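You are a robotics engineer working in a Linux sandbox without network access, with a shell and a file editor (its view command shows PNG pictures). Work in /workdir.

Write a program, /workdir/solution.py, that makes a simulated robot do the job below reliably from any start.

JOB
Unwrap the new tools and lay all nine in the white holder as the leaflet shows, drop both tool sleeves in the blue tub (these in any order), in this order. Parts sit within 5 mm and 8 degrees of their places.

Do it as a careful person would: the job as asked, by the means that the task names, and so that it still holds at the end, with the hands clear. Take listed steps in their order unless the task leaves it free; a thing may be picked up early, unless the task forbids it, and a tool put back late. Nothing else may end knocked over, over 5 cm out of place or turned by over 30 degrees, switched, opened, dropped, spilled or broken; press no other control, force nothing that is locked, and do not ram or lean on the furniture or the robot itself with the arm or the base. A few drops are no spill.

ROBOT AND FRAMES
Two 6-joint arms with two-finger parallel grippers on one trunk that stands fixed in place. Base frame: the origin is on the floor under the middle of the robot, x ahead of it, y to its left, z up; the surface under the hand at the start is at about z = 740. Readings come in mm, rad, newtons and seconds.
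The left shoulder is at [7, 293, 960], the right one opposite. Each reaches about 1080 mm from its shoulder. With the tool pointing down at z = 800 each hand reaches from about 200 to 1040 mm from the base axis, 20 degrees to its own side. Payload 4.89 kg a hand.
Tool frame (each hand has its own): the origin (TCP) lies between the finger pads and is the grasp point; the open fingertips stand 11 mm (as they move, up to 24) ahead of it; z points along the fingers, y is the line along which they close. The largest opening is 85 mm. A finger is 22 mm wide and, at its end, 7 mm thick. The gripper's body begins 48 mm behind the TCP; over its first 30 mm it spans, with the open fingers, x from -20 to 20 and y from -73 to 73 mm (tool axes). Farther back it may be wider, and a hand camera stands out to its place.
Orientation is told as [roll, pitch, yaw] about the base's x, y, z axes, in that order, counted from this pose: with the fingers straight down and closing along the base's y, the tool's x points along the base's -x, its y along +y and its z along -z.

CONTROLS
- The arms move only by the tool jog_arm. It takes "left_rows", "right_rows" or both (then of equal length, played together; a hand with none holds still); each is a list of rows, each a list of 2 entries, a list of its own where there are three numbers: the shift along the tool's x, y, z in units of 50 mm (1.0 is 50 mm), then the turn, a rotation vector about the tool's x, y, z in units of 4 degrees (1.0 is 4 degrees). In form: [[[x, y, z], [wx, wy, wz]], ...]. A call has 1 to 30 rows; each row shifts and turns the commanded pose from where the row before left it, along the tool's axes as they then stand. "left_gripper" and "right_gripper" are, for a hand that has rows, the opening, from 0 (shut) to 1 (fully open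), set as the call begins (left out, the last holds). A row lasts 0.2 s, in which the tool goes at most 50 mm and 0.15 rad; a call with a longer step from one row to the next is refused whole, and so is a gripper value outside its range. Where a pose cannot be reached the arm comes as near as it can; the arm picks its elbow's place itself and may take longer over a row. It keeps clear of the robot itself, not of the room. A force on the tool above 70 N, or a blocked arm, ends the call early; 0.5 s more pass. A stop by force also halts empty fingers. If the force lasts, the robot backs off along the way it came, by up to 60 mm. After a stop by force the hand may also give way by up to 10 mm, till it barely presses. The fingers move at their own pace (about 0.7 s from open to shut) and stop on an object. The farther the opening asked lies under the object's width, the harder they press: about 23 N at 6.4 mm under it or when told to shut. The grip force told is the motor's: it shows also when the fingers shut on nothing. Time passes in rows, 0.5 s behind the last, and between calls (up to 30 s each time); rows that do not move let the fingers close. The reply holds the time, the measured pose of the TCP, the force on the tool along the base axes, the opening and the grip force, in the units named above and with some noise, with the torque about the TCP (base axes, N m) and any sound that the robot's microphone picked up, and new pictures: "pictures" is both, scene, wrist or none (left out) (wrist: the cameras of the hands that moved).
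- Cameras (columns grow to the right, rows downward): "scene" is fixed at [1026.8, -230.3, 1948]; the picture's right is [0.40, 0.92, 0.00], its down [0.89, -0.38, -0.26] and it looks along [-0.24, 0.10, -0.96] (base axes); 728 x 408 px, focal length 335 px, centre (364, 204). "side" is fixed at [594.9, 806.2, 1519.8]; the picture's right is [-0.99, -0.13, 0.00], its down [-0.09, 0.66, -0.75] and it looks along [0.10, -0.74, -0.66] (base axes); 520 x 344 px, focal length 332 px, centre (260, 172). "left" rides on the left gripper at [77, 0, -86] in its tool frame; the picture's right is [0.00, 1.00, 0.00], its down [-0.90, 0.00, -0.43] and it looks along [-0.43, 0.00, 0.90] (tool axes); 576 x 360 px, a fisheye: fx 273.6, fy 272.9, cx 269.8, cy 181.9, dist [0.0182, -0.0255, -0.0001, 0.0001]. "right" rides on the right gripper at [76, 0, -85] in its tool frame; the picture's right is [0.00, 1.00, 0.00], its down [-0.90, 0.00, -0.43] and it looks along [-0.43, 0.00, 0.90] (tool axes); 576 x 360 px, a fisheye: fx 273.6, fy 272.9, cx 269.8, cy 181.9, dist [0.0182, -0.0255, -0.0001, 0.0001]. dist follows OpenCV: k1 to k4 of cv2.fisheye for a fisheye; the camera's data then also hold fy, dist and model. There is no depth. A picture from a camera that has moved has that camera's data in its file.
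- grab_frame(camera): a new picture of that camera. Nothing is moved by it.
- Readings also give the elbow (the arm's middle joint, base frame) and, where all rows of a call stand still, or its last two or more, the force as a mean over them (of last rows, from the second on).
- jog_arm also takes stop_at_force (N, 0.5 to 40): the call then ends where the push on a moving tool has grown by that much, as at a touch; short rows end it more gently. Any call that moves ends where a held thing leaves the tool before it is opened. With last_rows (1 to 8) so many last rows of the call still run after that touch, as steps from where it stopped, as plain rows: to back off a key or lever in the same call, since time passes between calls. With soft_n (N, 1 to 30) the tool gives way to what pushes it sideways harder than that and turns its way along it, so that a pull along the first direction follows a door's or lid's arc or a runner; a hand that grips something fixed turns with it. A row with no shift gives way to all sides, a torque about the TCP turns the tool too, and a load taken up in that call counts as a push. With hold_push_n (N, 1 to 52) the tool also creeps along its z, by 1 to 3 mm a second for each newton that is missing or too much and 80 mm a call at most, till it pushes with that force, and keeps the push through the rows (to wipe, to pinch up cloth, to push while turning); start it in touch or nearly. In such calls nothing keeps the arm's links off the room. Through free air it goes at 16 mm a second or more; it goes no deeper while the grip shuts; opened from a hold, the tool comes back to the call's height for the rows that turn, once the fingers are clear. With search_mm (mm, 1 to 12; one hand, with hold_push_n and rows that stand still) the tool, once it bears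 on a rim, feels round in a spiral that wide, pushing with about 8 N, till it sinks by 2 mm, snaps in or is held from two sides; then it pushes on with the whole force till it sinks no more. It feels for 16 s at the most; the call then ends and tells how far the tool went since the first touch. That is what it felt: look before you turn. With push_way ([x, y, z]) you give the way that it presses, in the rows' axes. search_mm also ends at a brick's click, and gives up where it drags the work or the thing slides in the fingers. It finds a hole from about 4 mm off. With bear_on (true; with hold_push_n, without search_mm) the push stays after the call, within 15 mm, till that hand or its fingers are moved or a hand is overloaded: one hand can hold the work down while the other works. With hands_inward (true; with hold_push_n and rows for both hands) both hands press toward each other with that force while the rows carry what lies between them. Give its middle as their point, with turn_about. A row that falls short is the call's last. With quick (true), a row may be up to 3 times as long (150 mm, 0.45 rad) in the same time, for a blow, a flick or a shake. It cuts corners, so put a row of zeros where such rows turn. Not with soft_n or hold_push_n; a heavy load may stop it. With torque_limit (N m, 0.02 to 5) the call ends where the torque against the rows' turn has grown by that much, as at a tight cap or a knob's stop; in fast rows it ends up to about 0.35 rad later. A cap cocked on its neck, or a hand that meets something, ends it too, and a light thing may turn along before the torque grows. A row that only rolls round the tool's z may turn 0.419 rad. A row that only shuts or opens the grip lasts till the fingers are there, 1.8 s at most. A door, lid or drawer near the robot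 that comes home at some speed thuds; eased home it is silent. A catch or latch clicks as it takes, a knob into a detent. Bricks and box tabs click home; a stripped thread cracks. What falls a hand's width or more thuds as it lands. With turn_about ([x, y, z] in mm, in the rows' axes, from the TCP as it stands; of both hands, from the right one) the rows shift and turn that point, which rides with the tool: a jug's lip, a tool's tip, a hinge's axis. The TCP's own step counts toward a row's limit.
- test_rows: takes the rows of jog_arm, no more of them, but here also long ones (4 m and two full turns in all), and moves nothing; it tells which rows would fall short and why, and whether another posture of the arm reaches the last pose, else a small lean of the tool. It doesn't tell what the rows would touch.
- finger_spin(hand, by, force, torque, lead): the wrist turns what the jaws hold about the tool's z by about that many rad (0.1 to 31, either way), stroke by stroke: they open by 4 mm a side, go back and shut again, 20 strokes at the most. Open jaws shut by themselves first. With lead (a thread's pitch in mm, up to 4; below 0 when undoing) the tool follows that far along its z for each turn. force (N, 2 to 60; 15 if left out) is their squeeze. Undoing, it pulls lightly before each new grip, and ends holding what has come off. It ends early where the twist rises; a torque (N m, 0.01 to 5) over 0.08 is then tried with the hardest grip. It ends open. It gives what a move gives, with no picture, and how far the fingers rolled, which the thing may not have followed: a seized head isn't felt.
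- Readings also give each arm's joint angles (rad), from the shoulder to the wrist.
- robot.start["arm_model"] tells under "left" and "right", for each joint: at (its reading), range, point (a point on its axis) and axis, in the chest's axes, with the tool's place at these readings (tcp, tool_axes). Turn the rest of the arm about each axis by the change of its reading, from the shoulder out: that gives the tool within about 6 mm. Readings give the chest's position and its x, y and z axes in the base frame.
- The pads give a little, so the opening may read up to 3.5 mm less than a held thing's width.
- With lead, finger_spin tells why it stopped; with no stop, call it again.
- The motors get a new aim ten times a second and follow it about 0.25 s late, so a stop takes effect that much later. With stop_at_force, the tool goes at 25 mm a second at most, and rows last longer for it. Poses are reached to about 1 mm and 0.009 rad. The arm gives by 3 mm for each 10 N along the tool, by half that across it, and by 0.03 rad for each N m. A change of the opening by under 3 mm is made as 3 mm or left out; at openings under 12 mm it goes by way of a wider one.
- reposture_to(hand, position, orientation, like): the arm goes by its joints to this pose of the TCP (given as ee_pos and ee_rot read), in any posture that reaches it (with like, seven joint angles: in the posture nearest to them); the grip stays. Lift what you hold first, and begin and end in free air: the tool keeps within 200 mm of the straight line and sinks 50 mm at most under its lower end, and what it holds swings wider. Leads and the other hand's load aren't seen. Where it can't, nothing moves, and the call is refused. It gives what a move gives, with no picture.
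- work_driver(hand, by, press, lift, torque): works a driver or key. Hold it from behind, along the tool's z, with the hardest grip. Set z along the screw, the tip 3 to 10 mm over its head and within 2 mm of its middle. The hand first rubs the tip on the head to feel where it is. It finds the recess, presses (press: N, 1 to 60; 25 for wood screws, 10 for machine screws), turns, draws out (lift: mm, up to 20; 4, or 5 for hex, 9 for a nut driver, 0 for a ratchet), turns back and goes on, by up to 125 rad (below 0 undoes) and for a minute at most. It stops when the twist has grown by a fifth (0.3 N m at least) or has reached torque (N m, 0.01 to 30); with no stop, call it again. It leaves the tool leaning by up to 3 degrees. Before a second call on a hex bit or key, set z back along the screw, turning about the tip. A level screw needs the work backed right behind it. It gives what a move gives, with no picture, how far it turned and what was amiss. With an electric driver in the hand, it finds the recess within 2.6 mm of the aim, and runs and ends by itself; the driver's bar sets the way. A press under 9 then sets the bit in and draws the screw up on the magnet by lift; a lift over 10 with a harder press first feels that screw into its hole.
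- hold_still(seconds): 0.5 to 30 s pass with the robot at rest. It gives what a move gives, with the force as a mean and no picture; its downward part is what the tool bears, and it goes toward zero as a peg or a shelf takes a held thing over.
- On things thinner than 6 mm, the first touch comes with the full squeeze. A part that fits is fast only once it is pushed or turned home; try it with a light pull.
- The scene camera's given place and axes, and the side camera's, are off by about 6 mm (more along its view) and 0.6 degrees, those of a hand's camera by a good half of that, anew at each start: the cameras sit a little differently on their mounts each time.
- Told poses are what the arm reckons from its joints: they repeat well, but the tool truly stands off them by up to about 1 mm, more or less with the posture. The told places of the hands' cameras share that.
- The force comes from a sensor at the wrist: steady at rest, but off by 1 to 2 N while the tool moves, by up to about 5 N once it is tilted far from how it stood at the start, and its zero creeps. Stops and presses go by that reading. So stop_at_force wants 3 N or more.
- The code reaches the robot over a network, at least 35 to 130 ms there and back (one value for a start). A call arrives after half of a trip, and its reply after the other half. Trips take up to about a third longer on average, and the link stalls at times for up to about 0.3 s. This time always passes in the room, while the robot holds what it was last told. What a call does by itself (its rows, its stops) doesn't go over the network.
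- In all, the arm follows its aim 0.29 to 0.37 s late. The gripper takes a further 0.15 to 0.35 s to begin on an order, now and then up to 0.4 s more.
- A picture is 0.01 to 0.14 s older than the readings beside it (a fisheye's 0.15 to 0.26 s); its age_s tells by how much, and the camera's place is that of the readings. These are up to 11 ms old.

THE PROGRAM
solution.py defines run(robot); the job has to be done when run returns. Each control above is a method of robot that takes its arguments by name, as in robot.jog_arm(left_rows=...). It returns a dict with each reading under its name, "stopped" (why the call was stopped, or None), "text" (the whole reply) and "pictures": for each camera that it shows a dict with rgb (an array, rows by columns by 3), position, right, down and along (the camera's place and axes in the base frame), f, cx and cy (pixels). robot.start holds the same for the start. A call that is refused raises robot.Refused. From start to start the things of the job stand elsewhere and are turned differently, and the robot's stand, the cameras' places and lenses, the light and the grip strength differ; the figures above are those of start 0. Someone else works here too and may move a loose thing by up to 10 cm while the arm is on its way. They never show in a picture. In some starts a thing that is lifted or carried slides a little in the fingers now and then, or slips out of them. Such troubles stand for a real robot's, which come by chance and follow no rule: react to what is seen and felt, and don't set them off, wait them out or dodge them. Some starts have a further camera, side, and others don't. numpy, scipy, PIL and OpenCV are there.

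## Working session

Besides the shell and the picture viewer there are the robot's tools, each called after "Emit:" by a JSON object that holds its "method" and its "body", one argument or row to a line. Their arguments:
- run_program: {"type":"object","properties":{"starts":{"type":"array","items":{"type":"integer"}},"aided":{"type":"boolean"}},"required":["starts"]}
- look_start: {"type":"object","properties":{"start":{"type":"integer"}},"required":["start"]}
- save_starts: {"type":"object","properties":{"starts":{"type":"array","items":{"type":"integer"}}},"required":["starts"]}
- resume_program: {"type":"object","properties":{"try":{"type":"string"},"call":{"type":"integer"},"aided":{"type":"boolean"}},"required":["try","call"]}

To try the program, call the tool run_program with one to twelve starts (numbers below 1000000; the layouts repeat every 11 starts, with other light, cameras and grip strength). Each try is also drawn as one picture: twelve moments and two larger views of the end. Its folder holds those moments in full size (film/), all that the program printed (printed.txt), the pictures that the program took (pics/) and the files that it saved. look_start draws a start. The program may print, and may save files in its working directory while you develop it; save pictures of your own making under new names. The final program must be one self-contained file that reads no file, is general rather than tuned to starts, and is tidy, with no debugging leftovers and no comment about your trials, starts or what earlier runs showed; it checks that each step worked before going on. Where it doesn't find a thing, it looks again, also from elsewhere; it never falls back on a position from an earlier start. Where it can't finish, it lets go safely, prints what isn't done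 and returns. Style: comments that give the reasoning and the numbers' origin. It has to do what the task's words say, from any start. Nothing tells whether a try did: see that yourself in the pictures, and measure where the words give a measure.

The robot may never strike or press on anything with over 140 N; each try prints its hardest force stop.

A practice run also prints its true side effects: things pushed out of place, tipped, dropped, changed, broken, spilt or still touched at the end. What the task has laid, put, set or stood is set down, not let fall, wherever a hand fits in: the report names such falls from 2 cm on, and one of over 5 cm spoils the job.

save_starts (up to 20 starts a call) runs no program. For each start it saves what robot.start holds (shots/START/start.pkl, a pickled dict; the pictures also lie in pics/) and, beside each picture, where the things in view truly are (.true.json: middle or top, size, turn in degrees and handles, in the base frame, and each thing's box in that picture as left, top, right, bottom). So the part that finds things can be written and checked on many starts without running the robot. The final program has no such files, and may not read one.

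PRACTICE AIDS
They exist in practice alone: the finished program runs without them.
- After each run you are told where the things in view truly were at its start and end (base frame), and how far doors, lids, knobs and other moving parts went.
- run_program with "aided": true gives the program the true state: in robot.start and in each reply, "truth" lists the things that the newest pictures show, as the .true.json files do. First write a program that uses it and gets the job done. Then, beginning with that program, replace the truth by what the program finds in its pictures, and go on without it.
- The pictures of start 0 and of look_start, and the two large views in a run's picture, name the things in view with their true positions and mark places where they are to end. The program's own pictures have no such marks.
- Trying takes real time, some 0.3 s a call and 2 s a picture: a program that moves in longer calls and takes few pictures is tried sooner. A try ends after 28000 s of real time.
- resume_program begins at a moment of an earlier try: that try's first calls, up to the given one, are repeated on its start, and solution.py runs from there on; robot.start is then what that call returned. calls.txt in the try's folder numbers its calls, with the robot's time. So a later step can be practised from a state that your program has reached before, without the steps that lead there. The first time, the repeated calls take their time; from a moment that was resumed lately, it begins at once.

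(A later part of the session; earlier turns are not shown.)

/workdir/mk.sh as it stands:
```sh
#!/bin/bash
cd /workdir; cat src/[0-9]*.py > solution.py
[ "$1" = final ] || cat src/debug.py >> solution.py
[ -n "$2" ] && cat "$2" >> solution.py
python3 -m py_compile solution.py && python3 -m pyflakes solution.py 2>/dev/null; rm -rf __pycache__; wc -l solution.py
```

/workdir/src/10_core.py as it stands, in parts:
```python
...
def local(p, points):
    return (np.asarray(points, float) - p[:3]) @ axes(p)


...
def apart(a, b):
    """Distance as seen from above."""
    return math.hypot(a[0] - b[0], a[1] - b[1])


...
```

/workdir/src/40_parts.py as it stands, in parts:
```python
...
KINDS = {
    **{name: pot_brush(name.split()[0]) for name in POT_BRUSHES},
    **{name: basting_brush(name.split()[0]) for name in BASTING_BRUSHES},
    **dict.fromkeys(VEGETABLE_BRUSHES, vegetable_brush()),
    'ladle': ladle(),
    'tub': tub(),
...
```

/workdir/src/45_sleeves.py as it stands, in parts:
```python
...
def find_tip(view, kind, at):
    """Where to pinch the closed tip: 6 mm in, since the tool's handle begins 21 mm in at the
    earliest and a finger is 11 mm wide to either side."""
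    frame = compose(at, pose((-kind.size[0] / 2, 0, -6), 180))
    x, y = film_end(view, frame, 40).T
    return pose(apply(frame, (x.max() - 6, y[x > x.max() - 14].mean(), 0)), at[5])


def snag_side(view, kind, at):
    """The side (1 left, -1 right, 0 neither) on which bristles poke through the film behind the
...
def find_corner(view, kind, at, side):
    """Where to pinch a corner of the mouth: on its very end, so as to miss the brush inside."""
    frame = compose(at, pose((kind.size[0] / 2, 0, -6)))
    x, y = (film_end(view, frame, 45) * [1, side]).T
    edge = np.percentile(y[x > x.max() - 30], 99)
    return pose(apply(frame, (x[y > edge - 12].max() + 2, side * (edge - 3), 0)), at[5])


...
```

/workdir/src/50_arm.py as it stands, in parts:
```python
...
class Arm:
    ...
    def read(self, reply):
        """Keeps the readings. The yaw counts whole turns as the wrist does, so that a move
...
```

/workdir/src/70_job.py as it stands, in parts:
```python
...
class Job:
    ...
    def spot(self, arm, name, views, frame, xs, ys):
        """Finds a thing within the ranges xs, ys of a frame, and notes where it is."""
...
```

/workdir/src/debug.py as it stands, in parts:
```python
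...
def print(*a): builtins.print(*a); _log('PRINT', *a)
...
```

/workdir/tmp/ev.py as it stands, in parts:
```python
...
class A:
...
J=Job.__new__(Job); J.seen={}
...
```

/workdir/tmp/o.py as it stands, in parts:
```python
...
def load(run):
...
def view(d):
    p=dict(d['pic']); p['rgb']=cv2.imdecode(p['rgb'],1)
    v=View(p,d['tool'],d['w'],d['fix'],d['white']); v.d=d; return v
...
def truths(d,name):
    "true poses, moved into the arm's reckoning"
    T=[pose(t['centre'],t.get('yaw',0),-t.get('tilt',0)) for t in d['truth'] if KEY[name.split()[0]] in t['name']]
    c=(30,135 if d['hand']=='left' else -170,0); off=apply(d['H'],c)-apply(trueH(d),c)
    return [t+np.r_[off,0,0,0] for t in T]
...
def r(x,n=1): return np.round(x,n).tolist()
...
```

```bash
cd /workdir && cat src/70_job.py src/debug.py
```

```text
# ----------------------------------------------------------------------------------------------
# The job. One arm works at a time and the other waits far off, for the hands can hit each other.
# The left arm serves what the leaflet puts on the left, the pot brushes; the right arm the rest.
# ----------------------------------------------------------------------------------------------

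TABLE = 740.0  # as stated; each arm then feels for the true height
# Stations (x, y, yaw in the holder's frame) from which a hand's camera sees its half of the table,
# and the ranges of x and y that are searched there.
STATIONS = {'left': ((0, 430, 0), (130, 430, 0), (60, 480, 90)),
            'right': ((-10, -450, 0), (170, -450, 0), (200, -520, 90), (200, -330, 90),
                      (190, -120, 90))}
HALVES = {'left': ((-180, 280), (-30, 620)), 'right': ((-180, 500), (-620, 60))}
# Where the tips of the empty sleeves wait, on the side table, until all tools are laid.
SLEEVE_RESTS = {'long sleeve': (-115, -1000), 'short sleeve': (-15, -830)}
FOLD = 24


class Job:
    def __init__(self, robot):
        self.robot = robot
        self.left, self.right = self.arms = Arm(robot, 'left'), Arm(robot, 'right')
        self.seen = {}      # where each thing was last seen
        self.aim = {}       # for each part laid: how far off its place to aim the next time
        self.astray = set()  # parts that slipped or were missed, and may lie propped on something
        self.missed = []    # tool poses at which a grip failed
        self.binned = {}    # for each sleeve let go in the tub: how much film was seen there
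        self.todo = ['finding the holder', *(f'laying the {name}' for name in PLACES),
                     *(f'dropping the {name} in the tub' for name in SLEEVES)]

    # ---- Order of work -------------------------------------------------------------------------

    def work(self):
        self.find_holder()
        if not all(self.persist(self.calibrate, arm) for arm in self.arms):
            return
        self.tick('finding the holder', True)
        self.survey(self.right, ['tub', *list(PLACES)[3:], *SLEEVES], 0)
        emptied = [name for name in SLEEVES if self.persist(self.unwrap, name)]
        self.lay_all()
        self.lay_all()  # a later step, or someone else, may have disturbed an earlier one
        for name in emptied:
            self.tick(f'dropping the {name} in the tub', self.persist(self.drop_in_tub, name))

    def lay_all(self):
        for name in PLACES:
            self.tick(f'laying the {name}', self.persist(self.lay, name, 7))

    def tick(self, task, done):
        self.todo = [other for other in self.todo if other != task] + ([] if done else [task])

    def persist(self, step, subject, tries=6):
        """Each step looks first, and tells whether its work is done; if not, it acts once."""
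        for attempt in range(tries):
            try:
                if step(subject, attempt):
                    return True
            except Missing as trouble:
                print(f'Going on without it: {trouble}')
                break
            except (Trouble, self.robot.Refused) as trouble:
                print(f'Trying again: {trouble}')
                self.free_hands()
        return False

    def free_hands(self):
        """Sets down by touch whatever a hand holds, opens the fingers and draws them out."""
        for arm in self.arms:
            with suppress(Trouble, self.robot.Refused):
                if arm.holder is not None and arm.pose[2] < arm.table + 280:
                    if arm.shut and arm.width > 0.7:
                        arm.feel(raised(arm.pose, arm.table + 26 - arm.pose[2]))
                    arm.grip(arm.width + 15)
                    arm.move(arm.drawn_in(raised(arm.pose, 70)), step=20)

    def park(self, arm):
        home = pose((520, 520 * arm.sign, TABLE + 310))
        if arm.holder is not None and apart(arm.pose, home) > 10:
            arm.travel(home, opening=85)

    def use(self, arm):
        self.park(self.right if arm is self.left else self.left)
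        return arm

    def arm_for(self, name):
        return self.use(self.left if name in POT_BRUSHES else self.right)

    # ---- The holder, and the cameras' calibration on it ------------------------------------------

    def find_holder(self):
        views = [arm.view(self.robot.start) for arm in self.arms]
        for x, y in ((640, 0), (560, 120), (720, -80), (None, None)):
            holder, score = search_holder(views, TABLE + PLATE_THICKNESS)
            if score > 0.4:  # the holder scores about 0.6
                self.left.holder = self.right.holder = holder
                return
            if x:
                for arm in self.arms:
                    arm.move(pose((x, y + 260 * arm.sign, TABLE + 340)))
                views = [arm.look() for arm in self.arms]
        raise Trouble('the holder is not to be seen')

    def calibrate(self, arm, attempt):
        """Looks at the holder from several heights and sides, and feels the plate's height."""
        self.use(arm)
        middle, bare = (130, (-5, 80)) if arm is self.left else (-140, (10, -150))
        views = []
        for x, y, z, yaw in ((80, 0, 230, 0), (90, 0, 90, 0), (10, 0, 100, 0), (40, 40, 110, 90),
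                             (40, -40, 220, -90), (40, -40, 110, -90), (0, 0, 130, -150)):
            station = pose((x - 15 * attempt, middle + y * arm.sign, z), yaw * arm.sign)
            arm.move(compose(arm.holder, station), opening=85)
            views.append(arm.look())
        holder, fix, marks = fit_holder(views, arm.holder, np.zeros(6), (14, 8, 5, 3))
        if marks < 200:  # a good fit has about three times as many
            raise Trouble("the holder's walls do not match")
        touch = compose(holder, pose((*bare, fingertip(0))))
        arm.move(raised(touch, 90), raised(touch, 20), opening=0)
        if arm.feel(raised(touch, -15)) < 2:
            raise Trouble('the plate was not felt')
        holder[2] = arm.pose[2] - fingertip(0)
        arm.move(raised(touch, 90), opening=85)
        arm.holder, arm.fix, _ = fit_holder(views, holder, fix, (4, 3, 2))
        arm.white = arm.white * plate_colour(views, arm.holder)
        return True

    # ---- Finding things ------------------------------------------------------------------------

    def loose_boxes(self, but):
        return [box for name, at in self.seen.items() if name != but for box in boxes_of(name, at)]

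    def obstacles(self, arm, moving):
        return fixtures(arm.holder) + self.loose_boxes(moving)

    def place(self, arm, name):
        return compose(arm.holder, pose(PLACES[name]))

    def on_plate(self, arm, name, at):
        return name in PLACES and over_plate(arm.holder, apply(at, part_cloud(name))).any()

    def lies_flat(self, arm, name, at):
        return name not in self.astray and not self.on_plate(arm, name, at)

    def may_be(self, arm, name, at):
        """Whether what shows at a pose can be that thing: it is not a twin already known there,
        nor the leaflet's print, nor the holder's fittings before the thing was taken to them."""
        twins = VEGETABLE_BRUSHES if name in VEGETABLE_BRUSHES else ()
        return (all(apart(self.seen[twin], at) > 30 for twin in twins
                    if twin != name and twin in self.seen)
                and on_free_top(arm.holder, at[:3], -15)
                and (name in self.aim or not over_plate(arm.holder, at[:3])))

    def measure(self, arm, name, views, guess):
        """On the table a thing's height and tilt are known, in its place nearly so; anywhere else
        they must be seen."""
        kind = KINDS[name]
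        height, pitch, spread = arm.table + kind.rest[0], kind.rest[1], (10, 10, 0.3, 0.3, 0.3, 10)
        if name in PLACES and apart(guess, self.place(arm, name)) < 15:
            height, pitch, spread = self.place(arm, name)[2], 0, (10, 10, 5, 1.5, 2, 10)
        elif not self.lies_flat(arm, name, guess):
            height, spread = height + 10, (10, 10, 12, 12, 10, 10)
        ray = np.mean([view.origin for view in views], 0) - guess[:3]
        guess = pose(guess[:3] + ray * (height - guess[2]) / ray[2], guess[5], pitch)
        return fit(views, kind.shape, guess, spread, 8 if name in PLACES else 28)

    def spot(self, arm, name, views, frame, xs, ys):
        """Finds a thing within the ranges xs, ys of a frame, and notes where it is."""
        height = arm.table + KINDS[name].rest[0] + 10 * (not self.lies_flat(arm, name, frame))
        area = grid(pose((*frame[:2], height), arm.holder[5]), xs, ys, STEP)
        at = (self.spot_sleeve if name in SLEEVES else self.spot_rigid)(arm, name, views, area)
        if at is not None:
            self.seen[name] = at
        return at

    def spot_rigid(self, arm, name, views, area):
        last = self.seen.get(name)
        guesses = [at for _, at in search(views, KINDS[name], area) if self.may_be(arm, name, at)]
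        best, best_merit = None, 0.5  # of a real thing's outline, 60 to 100 % agree
        for rank, guess in enumerate(guesses[:3] + ([] if last is None else [last])):
            at, share = self.measure(arm, name, views, guess)
            # Of twins, the one nearest to the last place is meant. The last place itself serves
            # only where the search sees nothing, since a handle's sides fit anywhere along it.
            merit = share - 0.03 * rank - (0 if last is None else apart(at, last) / 1500)
            if merit > best_merit:
                best, best_merit = at, merit
        return best

    def spot_sleeve(self, arm, name, views, area):
        """Of the patches of film on the bare table: the nearest to where the sleeve last was, or
        else the likest in length."""
        allowed = on_free_top(arm.holder, area, -10) & ~over_plate(arm.holder, area, 12)
        if 'tub' in self.seen:
            allowed &= ~over_boxes(area, boxes_of('tub', self.seen['tub']), 10)
        others, last = self.loose_boxes(name), self.seen.get(name)
        patches = [(abs(length - KINDS[name].size[0]) if last is None else apart(at, last), at)
                   for at, length in film_patches(views, area, allowed)
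                   if not over_boxes(at[:3], others, -5)]
        return min(patches, key=lambda patch: patch[0], default=(0, None))[1]

    def survey(self, arm, names, attempt):
        """Looks over an arm's half of the table, from other stations at each attempt."""
        self.use(arm)
        shift = np.array([(0, 0, 0), (-50, -70 * arm.sign, -50), (20, 40 * arm.sign, 30)][attempt])
        stations = list(STATIONS[arm.side])
        xs, ys = HALVES[arm.side]
        if attempt:  # a thing may have slipped over the holder, or on the way to the side table
            stations += [(60, 130 * arm.sign, 0)] + [(0, -760, 0)] * (arm is self.right)
            ys = (-1050, ys[1]) if arm is self.right else ys
        views = []
        for x, y, yaw in stations:
            arm.travel(compose(arm.holder, pose(shift + (x, y, 230), yaw)), opening=85)
            views.append(arm.look())
        for name in names:
            self.seen.pop(name, None)
        for name in names:
            self.spot(arm, name, views, arm.holder, xs, ys)

    def look_over(self, arm, name):
        """Views of a thing from just far enough to show all of it; two where depth is wanted."""
        kind, at = KINDS[name], self.seen[name]
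        target = arm.wound(level(at), kind.period, limit=150)
        tool = arm.aimed(target, max(120, 0.65 * kind.size[0]))
        arm.travel(tool, opening=85)
        views = [arm.look()]
        if not self.lies_flat(arm, name, at):
            arm.move(arm.drawn_in(compose(tool, pose((25, 75 * arm.sign, 0)))))
            views.append(arm.look())
        return views

    def inspect(self, arm, name):
        """Finds a thing anew from close by: it may have been moved by 10 cm since it was seen.
        Returns its pose and the view."""
        attempts = iter(range(3))
        for _ in range(7):
            if name in self.seen:
                last, views = self.seen[name], self.look_over(arm, name)
                reach = 120 + KINDS[name].size[0] / 2
                at = self.spot(arm, name, views, last, (-reach, reach), (-reach, reach))
                if at is not None:
                    if (apart(at, last) < 25 and abs(wrap(at[5] - last[5], 180)) < 30
                            and (len(views) > 1 or self.lies_flat(arm, name, at))):
                        return at, views[0]
                    continue
            attempt = next(attempts, None)
            if attempt is None:
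                break
            kin = POT_BRUSHES if name in POT_BRUSHES else ()
            self.survey(arm, [name] + [n for n in kin if n != name and n not in self.seen], attempt)
        raise Missing(f'the {name} is not to be found')

    # ---- Laying a part -------------------------------------------------------------------------

    def lay(self, name, attempt):
        arm, kind = self.arm_for(name), KINDS[name]
        place = self.place(arm, name)
        if 'tub' in self.seen and name not in self.aim and apart(self.seen.get(name, place),
                                                                 self.seen['tub']) < 330:
            self.inspect(self.use(self.right), 'tub')  # the one high thing that can be moved
        at, _ = self.inspect(self.use(arm), name)
        miss = at - place
        miss[5] = wrap(miss[5], kind.period)
        # Of the 5 mm and 8 degrees allowed, a part is left for the error of measuring.
        share = 0.6 if attempt < 4 else 0.85
        if math.hypot(*miss[:2]) < 5 * share and abs(miss[2]) < 5 and max(abs(miss[3:])) < 8 * share:
            return True

        # A part close to its place is simply set right. One that lies anyhow is first moved to
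        # the bare table, where it settles flat.
        boxes, grip = self.obstacles(arm, name), None
        at[3] = 0  # the pads square it up
        if apart(at, place) < 15 and abs(miss[5]) < 15:
            grip = upright_grip(arm, kind, at, [])
        elif self.lies_flat(arm, name, at):
            grip = upright_grip(arm, kind, at, boxes)
        if grip is None:
            self.fetch(arm, name, at, boxes)
            return False
        if name in self.aim and apart(at, place) < 10:
            self.aim[name] = np.clip(self.aim[name] - 0.6 * miss * [1, 1, 0, 0, 0, 0], -4, 4)
        held = self.pick(arm, name, at, grip)
        place[5] += 180 * round((held[5] + arm.holder[5]) / 180) * (kind.period == 180)
        self.put(arm, name, held, place + self.aim.setdefault(name, np.zeros(6)), True)
        return False

    def fetch(self, arm, name, at, boxes):
        """Moves a part that cannot be taken upright to a place where it can. A grip that has
        failed is not tried again, unless no other is left."""
        def is_new(grip):
            return all(np.linalg.norm(grip.tool - tool) > 12 for tool in self.missed)
< truncated lines 290-302 >
...touch."""
        self.astray.add(name)
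        arm.travel(raised(grip.tool, 85), opening=grip.opening)
        if arm.feel(raised(grip.tool, 45), grip.tool, force=5) < 6:
            arm.grip(0)
        if abs(arm.width - grip.width) > 6:
            self.missed.append(grip.tool)
            raise Trouble(f'the fingers did not get hold of the {name}')
        return compose(inverse(raised(grip.tool, arm.pose[2] - grip.tool[2])), at)

    def put(self, arm, name, held, goal, exactly):
        """Carries a part to its goal and sets it down by touch."""
        kind, width = KINDS[name], arm.width
        try:
            end = arm.wound(compose(goal, inverse(held)))
            arm.move(*carry_way(arm, name, held, end, self.obstacles(arm, name)), step=25)
            # A part that lands high stands on a wall: it is lifted and tried a little aside.
            for aside in ((0, 0), (0, 0), (2.5, 0), (-2.5, 0), (0, 2.5), (0, -2.5)):
                if abs(arm.width - width) > 5:
                    raise Trouble(f'the {name} slipped out')
                if exactly:
                    held = self.in_hand(arm, kind, held)
                end = arm.wound(compose(compose(goal, pose((*aside, 0))), inverse(held)))
                arm.move(raised(end, arm.pose[2] - end[2]))
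                arm.feel(raised(end, -8))
                if not exactly or arm.pose[2] < end[2] + 4.5 or aside[1] < 0:
                    break
                arm.move(raised(arm.pose, 14))
        finally:
            self.seen[name] = raised(compose(arm.pose, held), min(0, end[2] - arm.pose[2]))
        arm.grip(arm.width + 10)
        self.astray.discard(name)
        arm.move(arm.drawn_in(raised(arm.pose, 60)), step=20)

    def in_hand(self, arm, kind, held):
        """The pads fix a part sideways and in yaw, but it may slide along them or pivot."""
        at, share = fit([arm.look()], kind.shaded or kind.shape, compose(arm.pose, held),
                        (8, 0.3, 1, 0.3, 1, 0.3), 9)
        return compose(inverse(arm.pose), at) if share > 0.25 else held

    # ---- The sleeves ---------------------------------------------------------------------------

    def pinch(self, arm, point, opening, gap=0.6):
        """Closes the fingers on film lying on the table; their tips sweep `gap` mm over it.
        Returns the tool's pose. Pinched film reads over 1.2 mm, empty fingers read 0."""
        tool = arm.wound(pose((*point[:2], arm.table + fingertip(0) + gap), point[5]))
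        if not arm.reaches(raised(tool, 50)):
            raise Trouble('the sleeve lies out of reach')
        arm.travel(raised(tool, 85), opening=opening)
        arm.move(raised(tool, 40))
        arm.feel(tool, force=6)
        arm.grip(0)
        if not 0.7 < arm.width < 6:
            raise Trouble(f'the fingers closed to {arm.width:.0f} mm on the sleeve')
        return tool

    def look_at_end(self, arm, point):
        """A view from nearly straight above, in which the film's height does not matter."""
        arm.travel(arm.wound(compose(point, pose((45, 0, 110))), limit=165), opening=85)
        return arm.look()

    def unwrap(self, name, attempt):
        """Pulls a sleeve off by its closed tip. Raising the tip first lets the tool slide out of
        the mouth by its own weight; its head never leaves the table."""
        arm, kind = self.use(self.right), KINDS[name]
        inside = [tool for tool in SLEEVES[name] if tool not in self.seen]
        if inside and attempt:
            self.survey(arm, inside, attempt % 3)
            inside = [tool for tool in inside if tool not in self.seen]
        if not inside:
            return True
        at, _ = self.inspect(arm, name)
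        length = kind.size[0]
        if 'ladle' not in inside:
            view = self.look_at_end(arm, compose(at, pose((length / 2 - 20, 0, 0))))
            side = snag_side(view, kind, at)
            if side:
                self.free_snag(arm, find_corner(view, kind, at, side), side)
                at, _ = self.inspect(arm, name)
        tip = find_tip(self.look_at_end(arm, compose(at, pose((-length / 2, 0, 0)))), kind, at)

        # The pulling hand can't see past its sleeve, so the other watches from over the holder.
        watch = pose((local(arm.holder, at[:3])[0], -190, 200), -90, -25)
        self.left.travel(compose(self.left.holder, watch))
        tool = self.pinch(arm, tip, 40)

        def way(*steps):  # in sleeve's lengths, toward the mouth and up
            return [arm.drawn_in(compose(tool, pose((x * length, 0, z * length)))) for x, z in steps]

        rise = ((0.1, 0.55),) if 'ladle' in inside else ((0.2, 0.6), (0.6, 1.05), (-0.1, 0.9))
        arm.move(*way(*rise, (-0.55, 0.47), (-0.95, 0.35)), step=20)
        del self.seen[name]
        views, reach = [self.left.look()], (-length * 0.8, length * 0.8)
        if all(self.spot(self.left, content, views, at, reach, reach) is None for content in inside):
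            arm.move(*way((-0.3, 1.0), (0.3, 1.3), (1.1, 1.3), (0.85, 1.0), (0.2, 0.65), (-0.1, 0.02)), step=20)
            self.seen[name] = at
            raise Trouble(f'nothing came out of the {name}')

        rest = arm.wound(pose(apply(arm.holder, (*SLEEVE_RESTS[name], 18)), arm.holder[5] + 90))
        try:
            arm.move(raised(rest, 35), step=20)
            arm.feel(rest)
        finally:
            self.seen[name] = compose(pose((*arm.pose[:2], arm.table), arm.pose[5]),
                                      pose((length / 2, 0, kind.rest[0])))
        arm.grip(30)
        arm.move(raised(rest, 80))
        return True

    def free_snag(self, arm, corner, side):
        """Lifts the mouth's corner, so that the brush sinks away from it, and lays it down a
        little farther out, over the bristles."""
        tool = self.pinch(arm, corner, 25)
        arm.move(*(compose(tool, pose((x, y * side, z)))
                   for x, y, z in ((-30, 10, 90), (-5, 0, 25))), step=20)
        arm.move(compose(tool, pose((0, 12 * side, 2))), step=10)
        arm.grip(25)
        arm.move(raised(arm.pose, 80))

    def drop_in_tub(self, name, attempt):
        arm = self.use(self.right)
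        at, view = self.inspect(arm, 'tub')
        if name in self.binned:
            within, beyond = film_at_tub(view, at, arm.holder)
            if len(beyond) * STEP ** 2 > 150:
                self.sweep_in(arm, beyond)
                return False
            if len(within) > self.binned.pop(name) + 100:
                return True
            self.survey(arm, [name], 1)  # it may lie right on the other sleeve, or outside
            if name not in self.seen:
                return len(within) > 100
        before = len(film_at_tub(view, at, arm.holder)[0])

        # Film keeps its creases. Gathered whole, it would stand as a fin as high as the tub's rim,
        # so just a small fold is pinched up, in the middle, where both ends are near the hand.
        middle, _ = self.inspect(arm, name)
        tool = self.pinch(arm, arm.wound(middle, 180), FOLD, 1.5)
        # The way passes beside the holder, lest a slip put white on white.
        yaw = arm.wound(at, 180)[5]
        way = [arm.drawn_in(raised(tool, 150))]
        way += [arm.drawn_in(pose(apply(arm.holder, (x, y, 190)), turn))
                for x, y, turn in ((-20, -480, tool[5]), (210, -420, yaw))]
        try:
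            arm.move(*way, arm.aimed(pose(raised(at, 150)[:3], yaw), 30), step=20)
        finally:
            self.seen[name] = pose((*arm.pose[:2], middle[2]), arm.pose[5])
        self.spot(arm, 'tub', [arm.look()], at, (-250, 250), (-250, 250))
        if arm.width < 0.7:
            raise Trouble(f'the {name} slipped out')

        aside = 15 if name == 'long sleeve' else -15  # side by side, they lie lower
        tool = self.over_tub(arm, apply(arm.wound(self.seen['tub'], 180), (0, aside, 5)), 30, 8)
        arm.move(arm.drawn_in(raised(tool, 70)), step=20)
        arm.feel(raised(tool, 35), tool, force=6)
        arm.grip(30)
        self.binned[name] = before
        del self.seen[name]
        arm.move(arm.drawn_in(raised(tool, 100)), step=25)
        return False

    def over_tub(self, arm, point, opening, margin):
        """A pose with the fingertips at a point, or as far over it as the tub's rim asks."""
        at, (length, width, height) = self.seen['tub'], KINDS['tub'].size
        walls = [(compose(at, pose((x, y, height / 2))), 6 if x else length, 6 if y else width)
                 for x, y in ((length / 2, 0), (-length / 2, 0), (0, width / 2), (0, -width / 2))]
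        tool = arm.aimed(pose(point, arm.wound(at, 180)[5]), fingertip(0))
        return raised(tool, max(0, headroom(apply(tool, hand_cloud(opening)), walls, margin)))

    def sweep_in(self, arm, overhang):
        """Pushes film that lies on the rim into the tub, with shut fingers just over the rim."""
        at, size = self.seen['tub'], np.array(KINDS['tub'].size)
        outside = np.r_[local(at, overhang.mean(0))[:2], size[2] / 2 + 4]
        inward = np.r_[np.clip(outside[:2], 50 - size[:2] / 2, size[:2] / 2 - 50), outside[2]] - outside
        start = outside - 30 * inward / np.linalg.norm(inward)
        way = [self.over_tub(arm, apply(at, point), 0, 4)
               for point in np.linspace(start, outside + inward, 6)]
        arm.travel(raised(way[0], 50), opening=0)
        arm.feel(*way)
        arm.move(arm.drawn_in(raised(arm.pose, 70)), step=20)


def run(robot):
    job = Job(robot)
    try:
        job.work()
    except (Trouble, robot.Refused) as trouble:
        print(f'Giving up: {trouble}')
        job.free_hands()
    for arm in job.arms:
        with suppress(Trouble, robot.Refused):
            job.park(arm)
    print('Not done: ' + ', '.join(job.todo) if job.todo else 'All done.')


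# ======================= DEBUG (development only) =======================
import builtins, pickle, time, traceback
_LOG = open('log.txt', 'w'); _DATA = open('data.pkl', 'wb'); _T0 = time.time()
_S = dict(truth=[], t=0, n=0, stack=[], job=None, calls=0)
def _log(*a): builtins.print(f"{_S['t']:6.1f} {time.time() - _T0:5.0f} c{_S['calls']:<4d}" + ' ' * len(_S['stack']), *a, file=_LOG, flush=True)
def print(*a): builtins.print(*a); _log('PRINT', *a)
def _f(x):
    if isinstance(x, np.ndarray): return str(np.round(x, 1).tolist()) if x.size <= 6 else 'arr'
    if isinstance(x, Arm): return x.side
    if isinstance(x, View): return f'v{getattr(x, "n", "")}'
    if isinstance(x, Grip): return 'grip' + _f(x.tool)
    if isinstance(x, Kind): return 'kind'
    if isinstance(x, (list, tuple)): return '(' + ','.join(map(_f, x)) + ')' if len(x) < 12 and not (x and isinstance(x[0], tuple) and len(x[0]) in (2, 3) and isinstance(x[0][0], np.ndarray)) else '..'
    if isinstance(x, float): return f'{x:.2f}'
    return str(x)
_KEY = {'orange': 'orange', 'blue': 'blue-h', 'green': 'green-h', 'ladle': 'ladle', 'red': 'red b', 'cream': 'cream', 'vegetable': 'teal veg', 'tub': 'blue tub', 'long': 'tool sleeve', 'short': 'tool sleeve'}
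def _err(name, at):
    T = [pose(t['centre'], t.get('yaw', at[5]), -t.get('tilt', 0)) for t in _S['truth'] if _KEY[name.split()[0]] in t['name']]
    if not T: return ''
    t = min(T, key=lambda t: apart(t, at))
    return 'ERR ' + _f(np.r_[local(level(t), at[:3]), at[4] - t[4], wrap(at[5] - t[5], KINDS[name].period)])
def _trace(owner, name, entry=True):
    fn = getattr(owner, name) if owner else globals()[name]
    def w(*a, **k):
        if entry: _log('>', name, *map(_f, a[1:] if owner else a))
        _S['stack'].append(name)
        try: r = fn(*a, **k)
        finally: _S['stack'].pop()
        if name == 'measure': _log('measure', a[2], _f(a[4]), '->', _f(r), _err(a[2], r[0]))
        elif name == 'spot': _log('spot', a[2], _f(r), _err(a[2], r) if r is not None else '')
        elif name == 'in_hand': _log('in_hand', _f(a[3]), '->', _f(r), _err(next(n for n in KINDS if KINDS[n] is a[2]), compose(a[1].pose, r)))
        elif name == 'search': _log('search', [(round(s, 2), *np.round(p[[0, 1, 5]]).astype(int).tolist()) for s, p in r[:4]])
        elif name == 'fit':
            if _S['stack'][-1:] == ['in_hand']: _log('share', _f(r[1]))
        elif name == 'feel': _log('feel', _f(a[-1]), 'at', _f(a[0].pose), 'left', _f(r))
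        elif name == 'grip': _log('grip', _f(a[1]), '->', a[0].width)
        elif name == 'carry_way': _log('way', len(r), np.round(r[::2, 2] - 740).astype(int).tolist())
        elif name == 'film_at_tub': _log('film', len(r[0]), len(r[1]), [t['centre'] for t in _S['truth'] if 'sleeve' in t['name']])
        elif r is not None: _log('<', name, _f(r))
        return r
    if owner: setattr(owner, name, w)
    else: globals()[name] = w
for _n in 'calibrate survey inspect lay fetch pick put pinch unwrap free_snag drop_in_tub sweep_in free_hands'.split(): _trace(Job, _n)
for _n in 'measure spot in_hand'.split(): _trace(Job, _n, False)
for _n in 'feel grip'.split(): _trace(Arm, _n, False)
for _n in 'search fit search_holder fit_holder plate_colour find_tip snag_side find_corner carry_way film_at_tub'.split(): _trace(None, _n, False)
_view = Arm.view
def _v(self, reply):
    v = _view(self, reply); v.n = _S['n']; _S['n'] += 1
    _S['truth'] = reply.get('truth', [])
    p = dict(v.picture); p['rgb'] = cv2.imencode('.png', p['rgb'])[1]
    pickle.dump(dict(n=v.n, hand=self.side, pic=p, tool=self.pose, w=self.width, fix=self.fix, white=self.white, H=self.holder, truth=_S['truth'], stack=list(_S['stack']), subject=_S.get('subject'), seen=dict(_S['job'].seen)), _DATA); _DATA.flush()
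    _log(f'view v{v.n}', self.side, _f(self.pose))
    return v
Arm.view = _v
_persist = Job.persist
def _p(self, step, subject, *a):
    _S['subject'] = _f(subject); return _persist(self, step, subject, *a)
Job.persist = _p
_init = Job.__init__
def _i(self, robot): _S['job'] = self; _init(self, robot)
Job.__init__ = _i
_LIMIT = [1300, 3300]
class _Abort(BaseException): pass
class _Robot:
    def __init__(s, r): s._r = r; s.start = r.start; s.Refused = r.Refused
    def __getattr__(s, n):
        def call(**k):
            rep = getattr(s._r, n)(**k); _S['calls'] += 1; _S['t'] = rep.get('t', _S['t'])
            if rep.get('stopped') and ('stop_at_force' not in k or 'left the' in rep['stopped']): _log('STOPPED', rep['stopped'])
            for h in ('left', 'right'):
                F = rep.get(h + '_ft_force')
                if F is not None and np.linalg.norm(F) > 10: _log('FORCE', h, F, rep[h + '_ee_pos'])
            if 'sound' in rep.get('text', ''): _log('SOUND', [l for l in rep['text'].splitlines() if 'sound' in l])
            if _S['t'] > _LIMIT[0] or time.time() - _T0 > _LIMIT[1]: raise _Abort()
            return rep
        return call
_run = run
def run(robot):
    try: _run(_Robot(robot))
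    except _Abort: print('ABORT', _S['stack'], _S.get('subject'))
    except Exception: _log(traceback.format_exc()); raise
```

```bash
cd /workdir && sed -n 283,310p src/70_job.py; cat tmp/o.py; cat tmp/t_blob.py; cat tmp/lg.sh; ls runs; df -h /workdir | tail -1
```

```text
        return False

    def fetch(self, arm, name, at, boxes):
        """Moves a part that cannot be taken upright to a place where it can. A grip that has
        failed is not tried again, unless no other is left."""
        def is_new(grip):
            return all(np.linalg.norm(grip.tool - tool) > 12 for tool in self.missed)

        grips = list(islice(other_grips(arm, KINDS[name], at, boxes), 60))
        grips = (list(filter(is_new, grips)) or grips)[:12]
        for spot in islice(free_spots(arm, name, at, boxes), 40):
            for grip in grips:
                there = compose(spot, compose(inverse(at), grip.tool))
                if is_free(arm, arm.wound(there), grip.opening, boxes):
                    return self.put(arm, name, self.pick(arm, name, at, grip), spot, False)
        raise Trouble(f'there is no way to take the {name}')

    def pick(self, arm, name, at, grip):
        """Grips a part and returns its pose in the hand. The last 85 mm, from over the height of
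        the tub's rim, go by touch."""
        self.astray.add(name)
        arm.travel(raised(grip.tool, 85), opening=grip.opening)
        if arm.feel(raised(grip.tool, 45), grip.tool, force=5) < 6:
            arm.grip(0)
        if abs(arm.width - grip.width) > 6:
            self.missed.append(grip.tool)
            raise Trouble(f'the fingers did not get hold of the {name}')
        return compose(inverse(raised(grip.tool, arm.pose[2] - grip.tool[2])), at)
import pickle, sys, glob, numpy as np, cv2
exec(''.join(open(f).read() for f in sorted(glob.glob('/workdir/src/[0-9]*.py'))), globals())
HOLDERS={0:(705,-63),1:(655,87),2:(705,87),3:(755,137),4:(605,87),5:(705,87),6:(755,-63),7:(755,137),8:(655,-13),9:(655,-13),10:(655,87)}
KEY = {'orange': 'orange', 'blue': 'blue-h', 'green': 'green-h', 'ladle': 'ladle', 'red': 'red b', 'cream': 'cream', 'vegetable': 'teal veg', 'tub': 'blue tub', 'long': 'tool sleeve', 'short': 'tool sleeve'}
_C={}
def load(run):
    if run not in _C:
        _C.clear()
        out=[]
        with open(f'/workdir/runs/{run}/data.pkl','rb') as f:
            while True:
                try: d=pickle.load(f)
                except (EOFError,pickle.UnpicklingError): break
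                d['run']=run; out.append(d)
        _C[run]=out
    return _C[run]
def view(d):
    p=dict(d['pic']); p['rgb']=cv2.imdecode(p['rgb'],1)
    v=View(p,d['tool'],d['w'],d['fix'],d['white']); v.d=d; return v
def trueH(d): return pose((*HOLDERS[int(d['run'].split('start')[1])%11],750))
def truths(d,name):
    "true poses, moved into the arm's reckoning"
    T=[pose(t['centre'],t.get('yaw',0),-t.get('tilt',0)) for t in d['truth'] if KEY[name.split()[0]] in t['name']]
    c=(30,135 if d['hand']=='left' else -170,0); off=apply(d['H'],c)-apply(trueH(d),c)
    return [t+np.r_[off,0,0,0] for t in T]
def err(name,at,d):
    T=truths(d,name)
    if not T: return None
    t=min(T,key=lambda t:apart(t,at))
    return np.r_[local(level(t),at[:3]),at[3],at[4]-t[4],wrap(at[5]-t[5],KINDS[name].period)]
def r(x,n=1): return np.round(x,n).tolist()
def draw(v,shape=None,at=None,look=None,scale=2,crop=None,col=(255,0,255)):
    im=v.picture['rgb'] if look is None else np.repeat((np.clip(v.strength(look),0,1)*255).astype(np.uint8)[...,None],3,2)
    im=cv2.resize(im,None,fx=scale,fy=scale,interpolation=cv2.INTER_CUBIC)
    if shape is not None:
        P=[]
        for lk in {l for l,_ in shape}:
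            try: pts,_=outline(v,shape,at,lk)
            except ValueError: continue
            px=(v.project(apply(at,pts))+0.5)*scale-0.5; P.append(px)
            for x,y in px: cv2.circle(im,(int(round(x)),int(round(y))),1,col if lk else (0,255,255),-1)
        if crop:
            P=np.vstack(P); c=(P.min(0)+P.max(0))/2; w,h=crop
            x=int(np.clip(c[0]-w/2,0,im.shape[1]-w)); y=int(np.clip(c[1]-h/2,0,im.shape[0]-h)); im=im[y:y+h,x:x+w]
    im=np.ascontiguousarray(im); cv2.putText(im,f"{v.d['run'][2:]} v{v.d['n']}",(3,12),0,0.4,(255,255,0),1)
    return im
def sheet(ims,cols,name='a'):
    h=max(i.shape[0] for i in ims); w=max(i.shape[1] for i in ims)
    S=np.zeros((h*((len(ims)+cols-1)//cols),w*cols,3),np.uint8)
    for k,i in enumerate(ims): S[k//cols*h:k//cols*h+i.shape[0],k%cols*w:k%cols*w+i.shape[1]]=i
    cv2.imwrite(f'/workdir/tmp/{name}.png',S[...,::-1])
exec(open('/workdir/tmp/ev.py').read().split("if __name__")[0])
import time
for run in [r_.split('/')[-1] for p in sys.argv[1].split(',') for r_ in sorted(glob.glob(f'/workdir/runs/{p}_start*'))]:
    D=load(run); S=[d for d in D if d['stack']==['survey']][:5]; vs=[view(d) for d in S]; arm=A(S[0]); J.seen={}; J.aim={}; J.astray=set()
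    out=[]
    for name in ['tub',*list(PLACES)[3:],*SLEEVES]:
        at=J.spot(arm,name,vs,arm.holder,*HALVES['right']); T=[t for d in S for t in truths(d,name)]
        out.append(name[:2]+('-' if at is None else str(round(min([apart(t,at) for t in T]+[999])))+(f'/{at[5]:.0f}' if name in SLEEVES else '')))
    out.append('|')
    for d in D:
        if d['stack'][-1:]==['inspect'] and d['subject'] in SLEEVES and d['subject'] in d['seen'] and apart(d['tool'],d['seen'][d['subject']])<60:
            name=d['subject']; J.seen=dict(d['seen']); at=J.spot(arm,name,[view(d)],J.seen[name],(-240,240),(-240,240))
            out.append(name[:1]+('-' if at is None else str(round(min([apart(t,at) for t in truths(d,name)]+[999])))+f'/{at[5]:.0f}'))
    print(run[4:],' '.join(out))
#!/bin/bash
# lg.sh RUN FROM TO [regex] : compact log between sim times
awk -v a=$2 -v b=$3 '$1>=a && $1<=b' runs/$1/log.txt | grep -E "${4:-spot|PRINT|> lay|in_hand|share|grip 0|> fetch|> unwrap|> drop|STOP|SOUND|snag|film|Trace|Error}" | sed -E 's/^ *([0-9]+)\.[0-9] +[0-9]+ +(c[0-9]+) +/\1 \2 /; s/, /,/g; s/ basting brush| pot brush|etable brush//; s/-0\.0/0/g; s/\.0([],])/\1/g' | cut -c1-170
002_start1
003_start0
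004_start0
005_start0
005_start3
005_start5
005_start8
006_start0
006_start5
006_start8
007_start1
007_start3
007_start8
008_start0
008_start1
008_start3
008_start6
008_start7
008_start9
010_start20
010_start31
010_start42
010_start53
010_start64
010_start9
011_start20
011_start31
011_start42
011_start53
011_start64
011_start75
011_start9
012_start20
012_start31
012_start42
012_start53
012_start64
012_start75
012_start9
013_start0
013_start3
013_start9
014_start22
014_start23
014_start24
014_start25
014_start26
014_start27
014_start28
014_start29
014_start30
014_start31
014_start32
015_start25
/dev/vda        252G  4.3G   77G   6% /
```

View /workdir/start0/pics/000_scene.png

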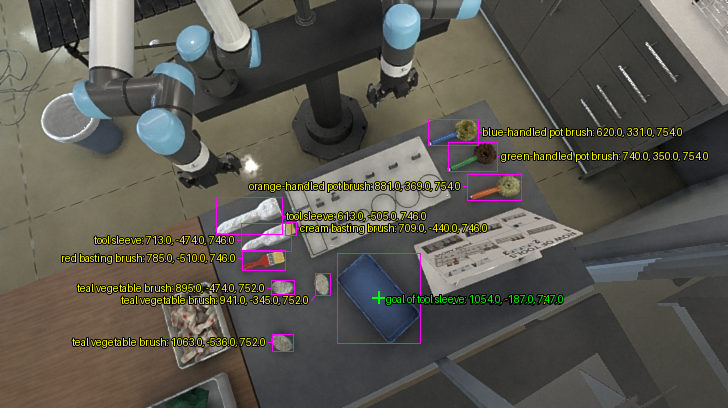

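```bash
cd /workdir && cat tmp/ev.py | head -40; grep -n -E "unwrap|find_tip|snag|find_corner|view v|spot (short|long)" runs/014_start31/log.txt | head -60 | cut -c1-170
```

```text
exec(open('/workdir/tmp/o.py').read())
import collections
rng=np.random.default_rng(0)
class A:
    def __init__(s,d): s.holder=d['H']; s.table=d['H'][2]-10
J=Job.__new__(Job); J.seen={}
def cases(runs,maxper=3):
    "(name, mode, records, truth)"
    for run in runs:
        D=load(run); cnt=collections.Counter()
        for i,d in enumerate(D):
            if not d['stack'] or not d['truth']: continue
            top=d['stack'][-1]; name=d['subject']
            if top not in ('inspect','in_hand') or name not in KINDS: continue
            tips=apply(d['tool'],(0,0,-20 if top=='in_hand' else -130))
            best=None
            for nm in ([name,'tub'] if top=='inspect' else [name]):
                for t in truths(d,nm):
                    if best is None or apart(t,tips)<apart(best[1],tips): best=(nm,t)
            if best is None or apart(best[1],tips)>60: continue
            name,t=best
            if name in SLEEVES: t[5]=d['tool'][5]
            mode='hand' if top=='in_hand' else 'plate' if J.on_plate(A(d),name,t) else 'table'
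            recs=[d]
            if mode=='plate':
                if i+1<len(D) and D[i+1]['stack']==d['stack'] and 60<apart(D[i+1]['tool'],d['tool'])<90 and D[i+1]['subject']==d['subject']: recs.append(D[i+1])
                else: continue
            cnt[name,mode]+=1
            if cnt[name,mode]<=maxper: yield name,mode,recs,t
def short(n): return n.split()[0] if 'pot' not in n else 'pot'
def evaluate(runs,only=None,verbose=False,maxper=3):
    R=collections.defaultdict(list); keep=[]
    for name,mode,recs,t in cases(runs,maxper):
        if only and not any(o in name+mode for o in only): continue
        vs=[view(d) for d in recs]; k=KINDS[name]
        if mode=='hand':
            g=compose(level(t),pose((rng.uniform(-4,4),0,0),0,t[4])); at,sh=J.fit_held(k,vs[0],g)
        else:
            g=t+np.r_[rng.uniform(-4,4,2),0,0,0,rng.uniform(-3,3)]; at,sh=J.measure(A(recs[0]),name,vs,g)
        e=err(name,at,recs[0]); R[short(name),mode].append(np.r_[e,sh]); keep.append((name,mode,recs[0]["run"],recs[0]["n"],t,at,e,sh))
1:   0.0     0 c0    view v0 left [544.1, 134.1, 1117.6, 0.0, 0.0, 0.0]
2:   0.0     0 c0    view v1 right [634.3, -485.0, 1070.3, 0.0, 0.0, -0.0]
5:   4.7     5 c4     view v2 left [737.8, 115.6, 980.5, 0.0, 0.0, 0.0]
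6:   7.4     7 c7     view v3 left [748.5, 116.5, 839.8, 0.0, 0.0, 0.0]
7:  10.0    10 c10    view v4 left [667.6, 116.0, 850.1, 0.0, 0.0, 0.0]
8:  14.4    14 c13    view v5 left [698.4, 156.1, 859.8, 0.0, 0.1, 90.1]
9:  21.3    19 c16    view v6 left [698.0, 75.1, 969.2, 0.1, -0.2, -89.9]
10:  23.8    22 c19    view v7 left [697.7, 76.9, 860.7, 0.1, 0.4, -90.0]
11:  27.3    27 c22    view v8 left [658.3, 116.1, 879.7, 0.1, -0.1, -150.0]
18:  45.7    43 c29    view v9 right [737.2, -154.5, 979.6, 0.0, 0.0, 0.0]
19:  49.4    47 c32    view v10 right [748.5, -153.5, 839.5, 0.0, 0.0, 0.0]
20:  51.9    50 c35    view v11 right [667.7, -154.0, 850.4, 0.0, 0.0, 0.0]
21:  56.2    54 c38    view v12 right [697.8, -193.8, 860.3, 0.0, 0.1, -89.7]
22:  63.0    59 c41    view v13 right [698.8, -113.5, 970.2, 0.2, 0.2, 89.6]
23:  65.5    62 c44    view v14 right [697.9, -113.9, 860.6, -0.2, -0.2, 90.1]
24:  69.0    66 c47    view v15 right [658.1, -154.2, 879.5, 0.1, -0.1, 150.2]
31:  82.3    79 c53    view v16 right [643.8, -463.7, 980.2, -0.3, 0.2, -0.5]
32:  85.3    82 c56    view v17 right [822.8, -467.0, 978.7, 0.1, -0.1, -0.5]
33:  89.6    86 c59    view v18 right [851.9, -536.3, 978.8, 0.4, -0.1, 89.4]
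34:  92.5    89 c62    view v19 right [855.1, -348.6, 978.4, -0.1, 0.1, 89.4]
35:  95.6    92 c65    view v20 right [846.1, -136.8, 978.7, -0.1, 0.1, 89.4]
40:  95.6    94 c65    spot long sleeve [563.6, -457.6, 744.7, 0.0, -0.0, 90.0] ERR [-2.6, -0.6, -1.3, -0.0, 0.0]
44:  95.6    96 c65    spot short sleeve [665.5, -431.5, 744.8, 0.0, -0.1, 90.0] ERR [-4.5, -0.5, -1.2, -0.1, 0.0]
75:  95.6   107 c65   > unwrap long sleeve 0
77: 107.6   115 c68     view v21 right [563.9, -457.5, 900.0, 0.2, -0.2, 89.9]
83: 107.6   116 c68     spot long sleeve [564.3, -459.9, 745.0, 0.0, -0.0, 89.5] ERR [-4.8, -1.3, -1.0, -0.0, 0.0]
85: 110.8   119 c71    view v22 right [564.0, -534.6, 855.2, -0.2, 0.2, 89.4]
86: 110.8   119 c71    < find_tip [563.5, -571.8, 742.9, 0.0, 0.0, 89.5]
91: 128.3   231 c79    view v23 left [568.1, -202.9, 946.6, 0.1, -24.6, -89.7]
99: 136.4   314 c83   < unwrap True
100: 136.4   314 c83   > unwrap short sleeve 0
102: 146.8   323 c87     view v24 right [664.6, -431.2, 866.2, -0.1, -0.1, 89.9]
108: 146.8   323 c87     spot short sleeve [666.1, -431.4, 745.0, -0.0, -0.0, 89.5] ERR [-4.4, -1.2, -1.0, -0.0, 0.0]
110: 149.9   327 c90    view v25 right [666.8, -317.5, 854.7, -0.1, -0.1, 89.9]
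111: 149.9   327 c90    < snag_side -1
112: 149.9   327 c90    < find_corner [691.0, -340.6, 743.0, 0.0, 0.0, 89.5]
113: 149.9   327 c90    > free_snag right [691.0, -340.6, 743.0, 0.0, 0.0, 89.5] -1
120: 165.6   386 c101    view v26 right [665.6, -431.1, 865.5, -0.1, 0.0, 89.4]
126: 165.6   387 c101    spot short sleeve [679.3, -427.3, 744.8, -0.0, 0.1, 89.0] ERR [-1.3, -0.4, -1.2, 0.1, 0.0]
128: 168.8   390 c104   view v27 right [679.4, -471.3, 854.7, 0.3, 0.0, 89.0]
129: 168.8   390 c104   < find_tip [678.3, -510.3, 743.0, 0.0, 0.0, 89.0]
134: 187.9   489 c112   view v28 left [681.0, -202.7, 946.7, 0.0, -24.6, -89.9]
142: 195.2   531 c116  < unwrap True
146: 204.8   540 c120     view v29 left [654.4, 417.1, 976.7, -0.3, 0.0, 0.2]
147: 207.5   543 c123     view v30 left [785.3, 417.0, 979.1, 0.2, 0.1, 0.2]
148: 212.0   548 c126     view v31 left [714.2, 467.3, 979.4, -0.1, 0.0, 89.8]
159: 216.9   556 c129    view v32 left [812.2, 381.9, 885.7, -0.1, 0.0, 90.3]
172: 231.7   572 c135     view v33 left [658.2, 212.8, 808.0, 0.0, 3.9, -0.0]
180: 241.0   583 c142    view v34 left [657.9, 210.8, 898.1, -0.3, 0.1, 0.0]
181: 243.4   586 c145    view v35 left [682.0, 286.5, 897.8, 0.2, 0.0, 0.0]
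192: 248.3   591 c148    view v36 left [556.1, 375.6, 886.2, 0.2, 0.1, 86.5]
204: 262.6   607 c154     view v37 left [657.9, 115.7, 818.5, -0.1, 3.8, 0.1]
212: 272.4   618 c161    view v38 left [658.4, 115.0, 897.6, -0.1, 0.1, 0.5]
213: 274.8   621 c164    view v39 left [683.3, 190.8, 897.8, 0.4, 0.0, 0.0]
222: 279.6   626 c167    view v40 left [690.7, 385.6, 885.4, -0.3, 0.4, 89.3]
234: 294.9   643 c173     view v41 left [657.6, 19.9, 819.0, 0.0, 3.7, 0.0]
242: 304.9   654 c180    view v42 left [659.5, 19.3, 897.1, -0.3, 0.1, 0.0]
243: 307.2   657 c183    view v43 left [684.7, 94.0, 897.4, 0.2, 0.1, -0.0]
252: 316.0   665 c187    view v44 right [553.3, -538.9, 882.1, 0.1, -0.2, 84.0]
266: 332.1   685 c193     view v45 right [652.5, -68.0, 819.5, -0.1, 13.1, -0.4]
```

```bash
cd /workdir && cat > tmp/t_tip.py <<'EOF'
exec(open('/workdir/tmp/ev.py').read().split("if __name__")[0])
for run in [r_.split('/')[-1] for p in sys.argv[1].split(',') for r_ in sorted(glob.glob(f'/workdir/runs/{p}_start*'))]:
    D=load(run); J.aim={}; J.astray=set(); out=[]; at=None
    for d in D:
        if not d['stack'] or d['stack'][0]!='unwrap' or d['hand']!='right': continue
        name=d['subject']; arm=A(d); kind=KINDS[name]
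        if d['stack'][-1]=='inspect':
            J.seen=dict(d['seen']); v=view(d); at=J.spot(arm,name,[v],J.seen[name],(-240,240),(-240,240))
            T=truths(d,name); t=min(T,key=lambda t:apart(t,at)); t[5]=at[5]
            out.append(f"{name[0]}@{r(local(t,at[:3])[:2],0)}/{at[5]:.0f}")
        elif d['stack']==['unwrap']:
            v=view(d); x=local(at,d['tool'][:3])[0]
            try:
                if x<0:
                    tip=find_tip(v,kind,at); out.append(f"tip{r(local(t,tip[:3])[:2],0)}")
                else:
                    s=snag_side(v,kind,at); out.append(f'snag{s}')
                    if s: out.append(f"corner{r(find_corner(v,kind,at,s)[:2],1)}")
            except Trouble as e: out.append(str(e))
    print(run[4:],' '.join(out))
EOF
python3 tmp/t_tip.py 014,013
```

```text
start22 l@[12.0, -4.0]/90 tip[-114.0, -1.0] s@[2.0, -3.0]/90 snag0 tip[-85.0, -1.0]
start23 l@[11.0, -3.0]/90 tip[-115.0, -1.0] s@[4.0, -3.0]/90 snag0 tip[-85.0, -1.0]
start24 l@[12.0, -2.0]/90 tip[-114.0, -1.0] s@[5.0, -3.0]/90 snag0 tip[-84.0, -0.0]
start25 l@[12.0, -3.0]/90 tip[-115.0, -1.0]
start26 l@[12.0, -3.0]/90 tip[-115.0, -1.0] s@[3.0, -2.0]/90 snag0 tip[-85.0, -1.0]
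start27 l@[11.0, -3.0]/90 tip[-115.0, -1.0]
start28 l@[10.0, -3.0]/90 tip[-115.0, -1.0] s@[4.0, -3.0]/90 snag0 tip[-85.0, -1.0]
start29 l@[11.0, -3.0]/90 tip[-115.0, -0.0] s@[4.0, -3.0]/89 snag0 tip[-84.0, -0.0]
start30 l@[11.0, -3.0]/90 tip[-115.0, -1.0]
start31 l@[13.0, -3.0]/90 tip[-114.0, -0.0] s@[4.0, -3.0]/89 snag-1 corner[690.8, -340.3] s@[1.0, -0.0]/89 tip[-82.0, 0.0]
start32 l@[11.0, -3.0]/90 tip[-116.0, -1.0]
start0 s@[2.0, -2.0]/90 snag0 tip[-86.0, -0.0]
start3 l@[12.0, -3.0]/90 tip[-115.0, -1.0]Traceback (most recent call last):
  File "/workdir/tmp/t_tip.py", line 9, in <module>
    T=truths(d,name); t=min(T,key=lambda t:apart(t,at)); t[5]=at[5]
                        ~~~^^^^^^^^^^^^^^^^^^^^^^^^^^^^
  File "/workdir/tmp/t_tip.py", line 9, in <lambda>
    T=truths(d,name); t=min(T,key=lambda t:apart(t,at)); t[5]=at[5]
                                           ~~~~~^^^^^^
  File "<string>", line 84, in apart
TypeError: 'NoneType' object is not subscriptable
```

```bash
cd /workdir
./mk.sh
```

```text
1549 solution.py
```

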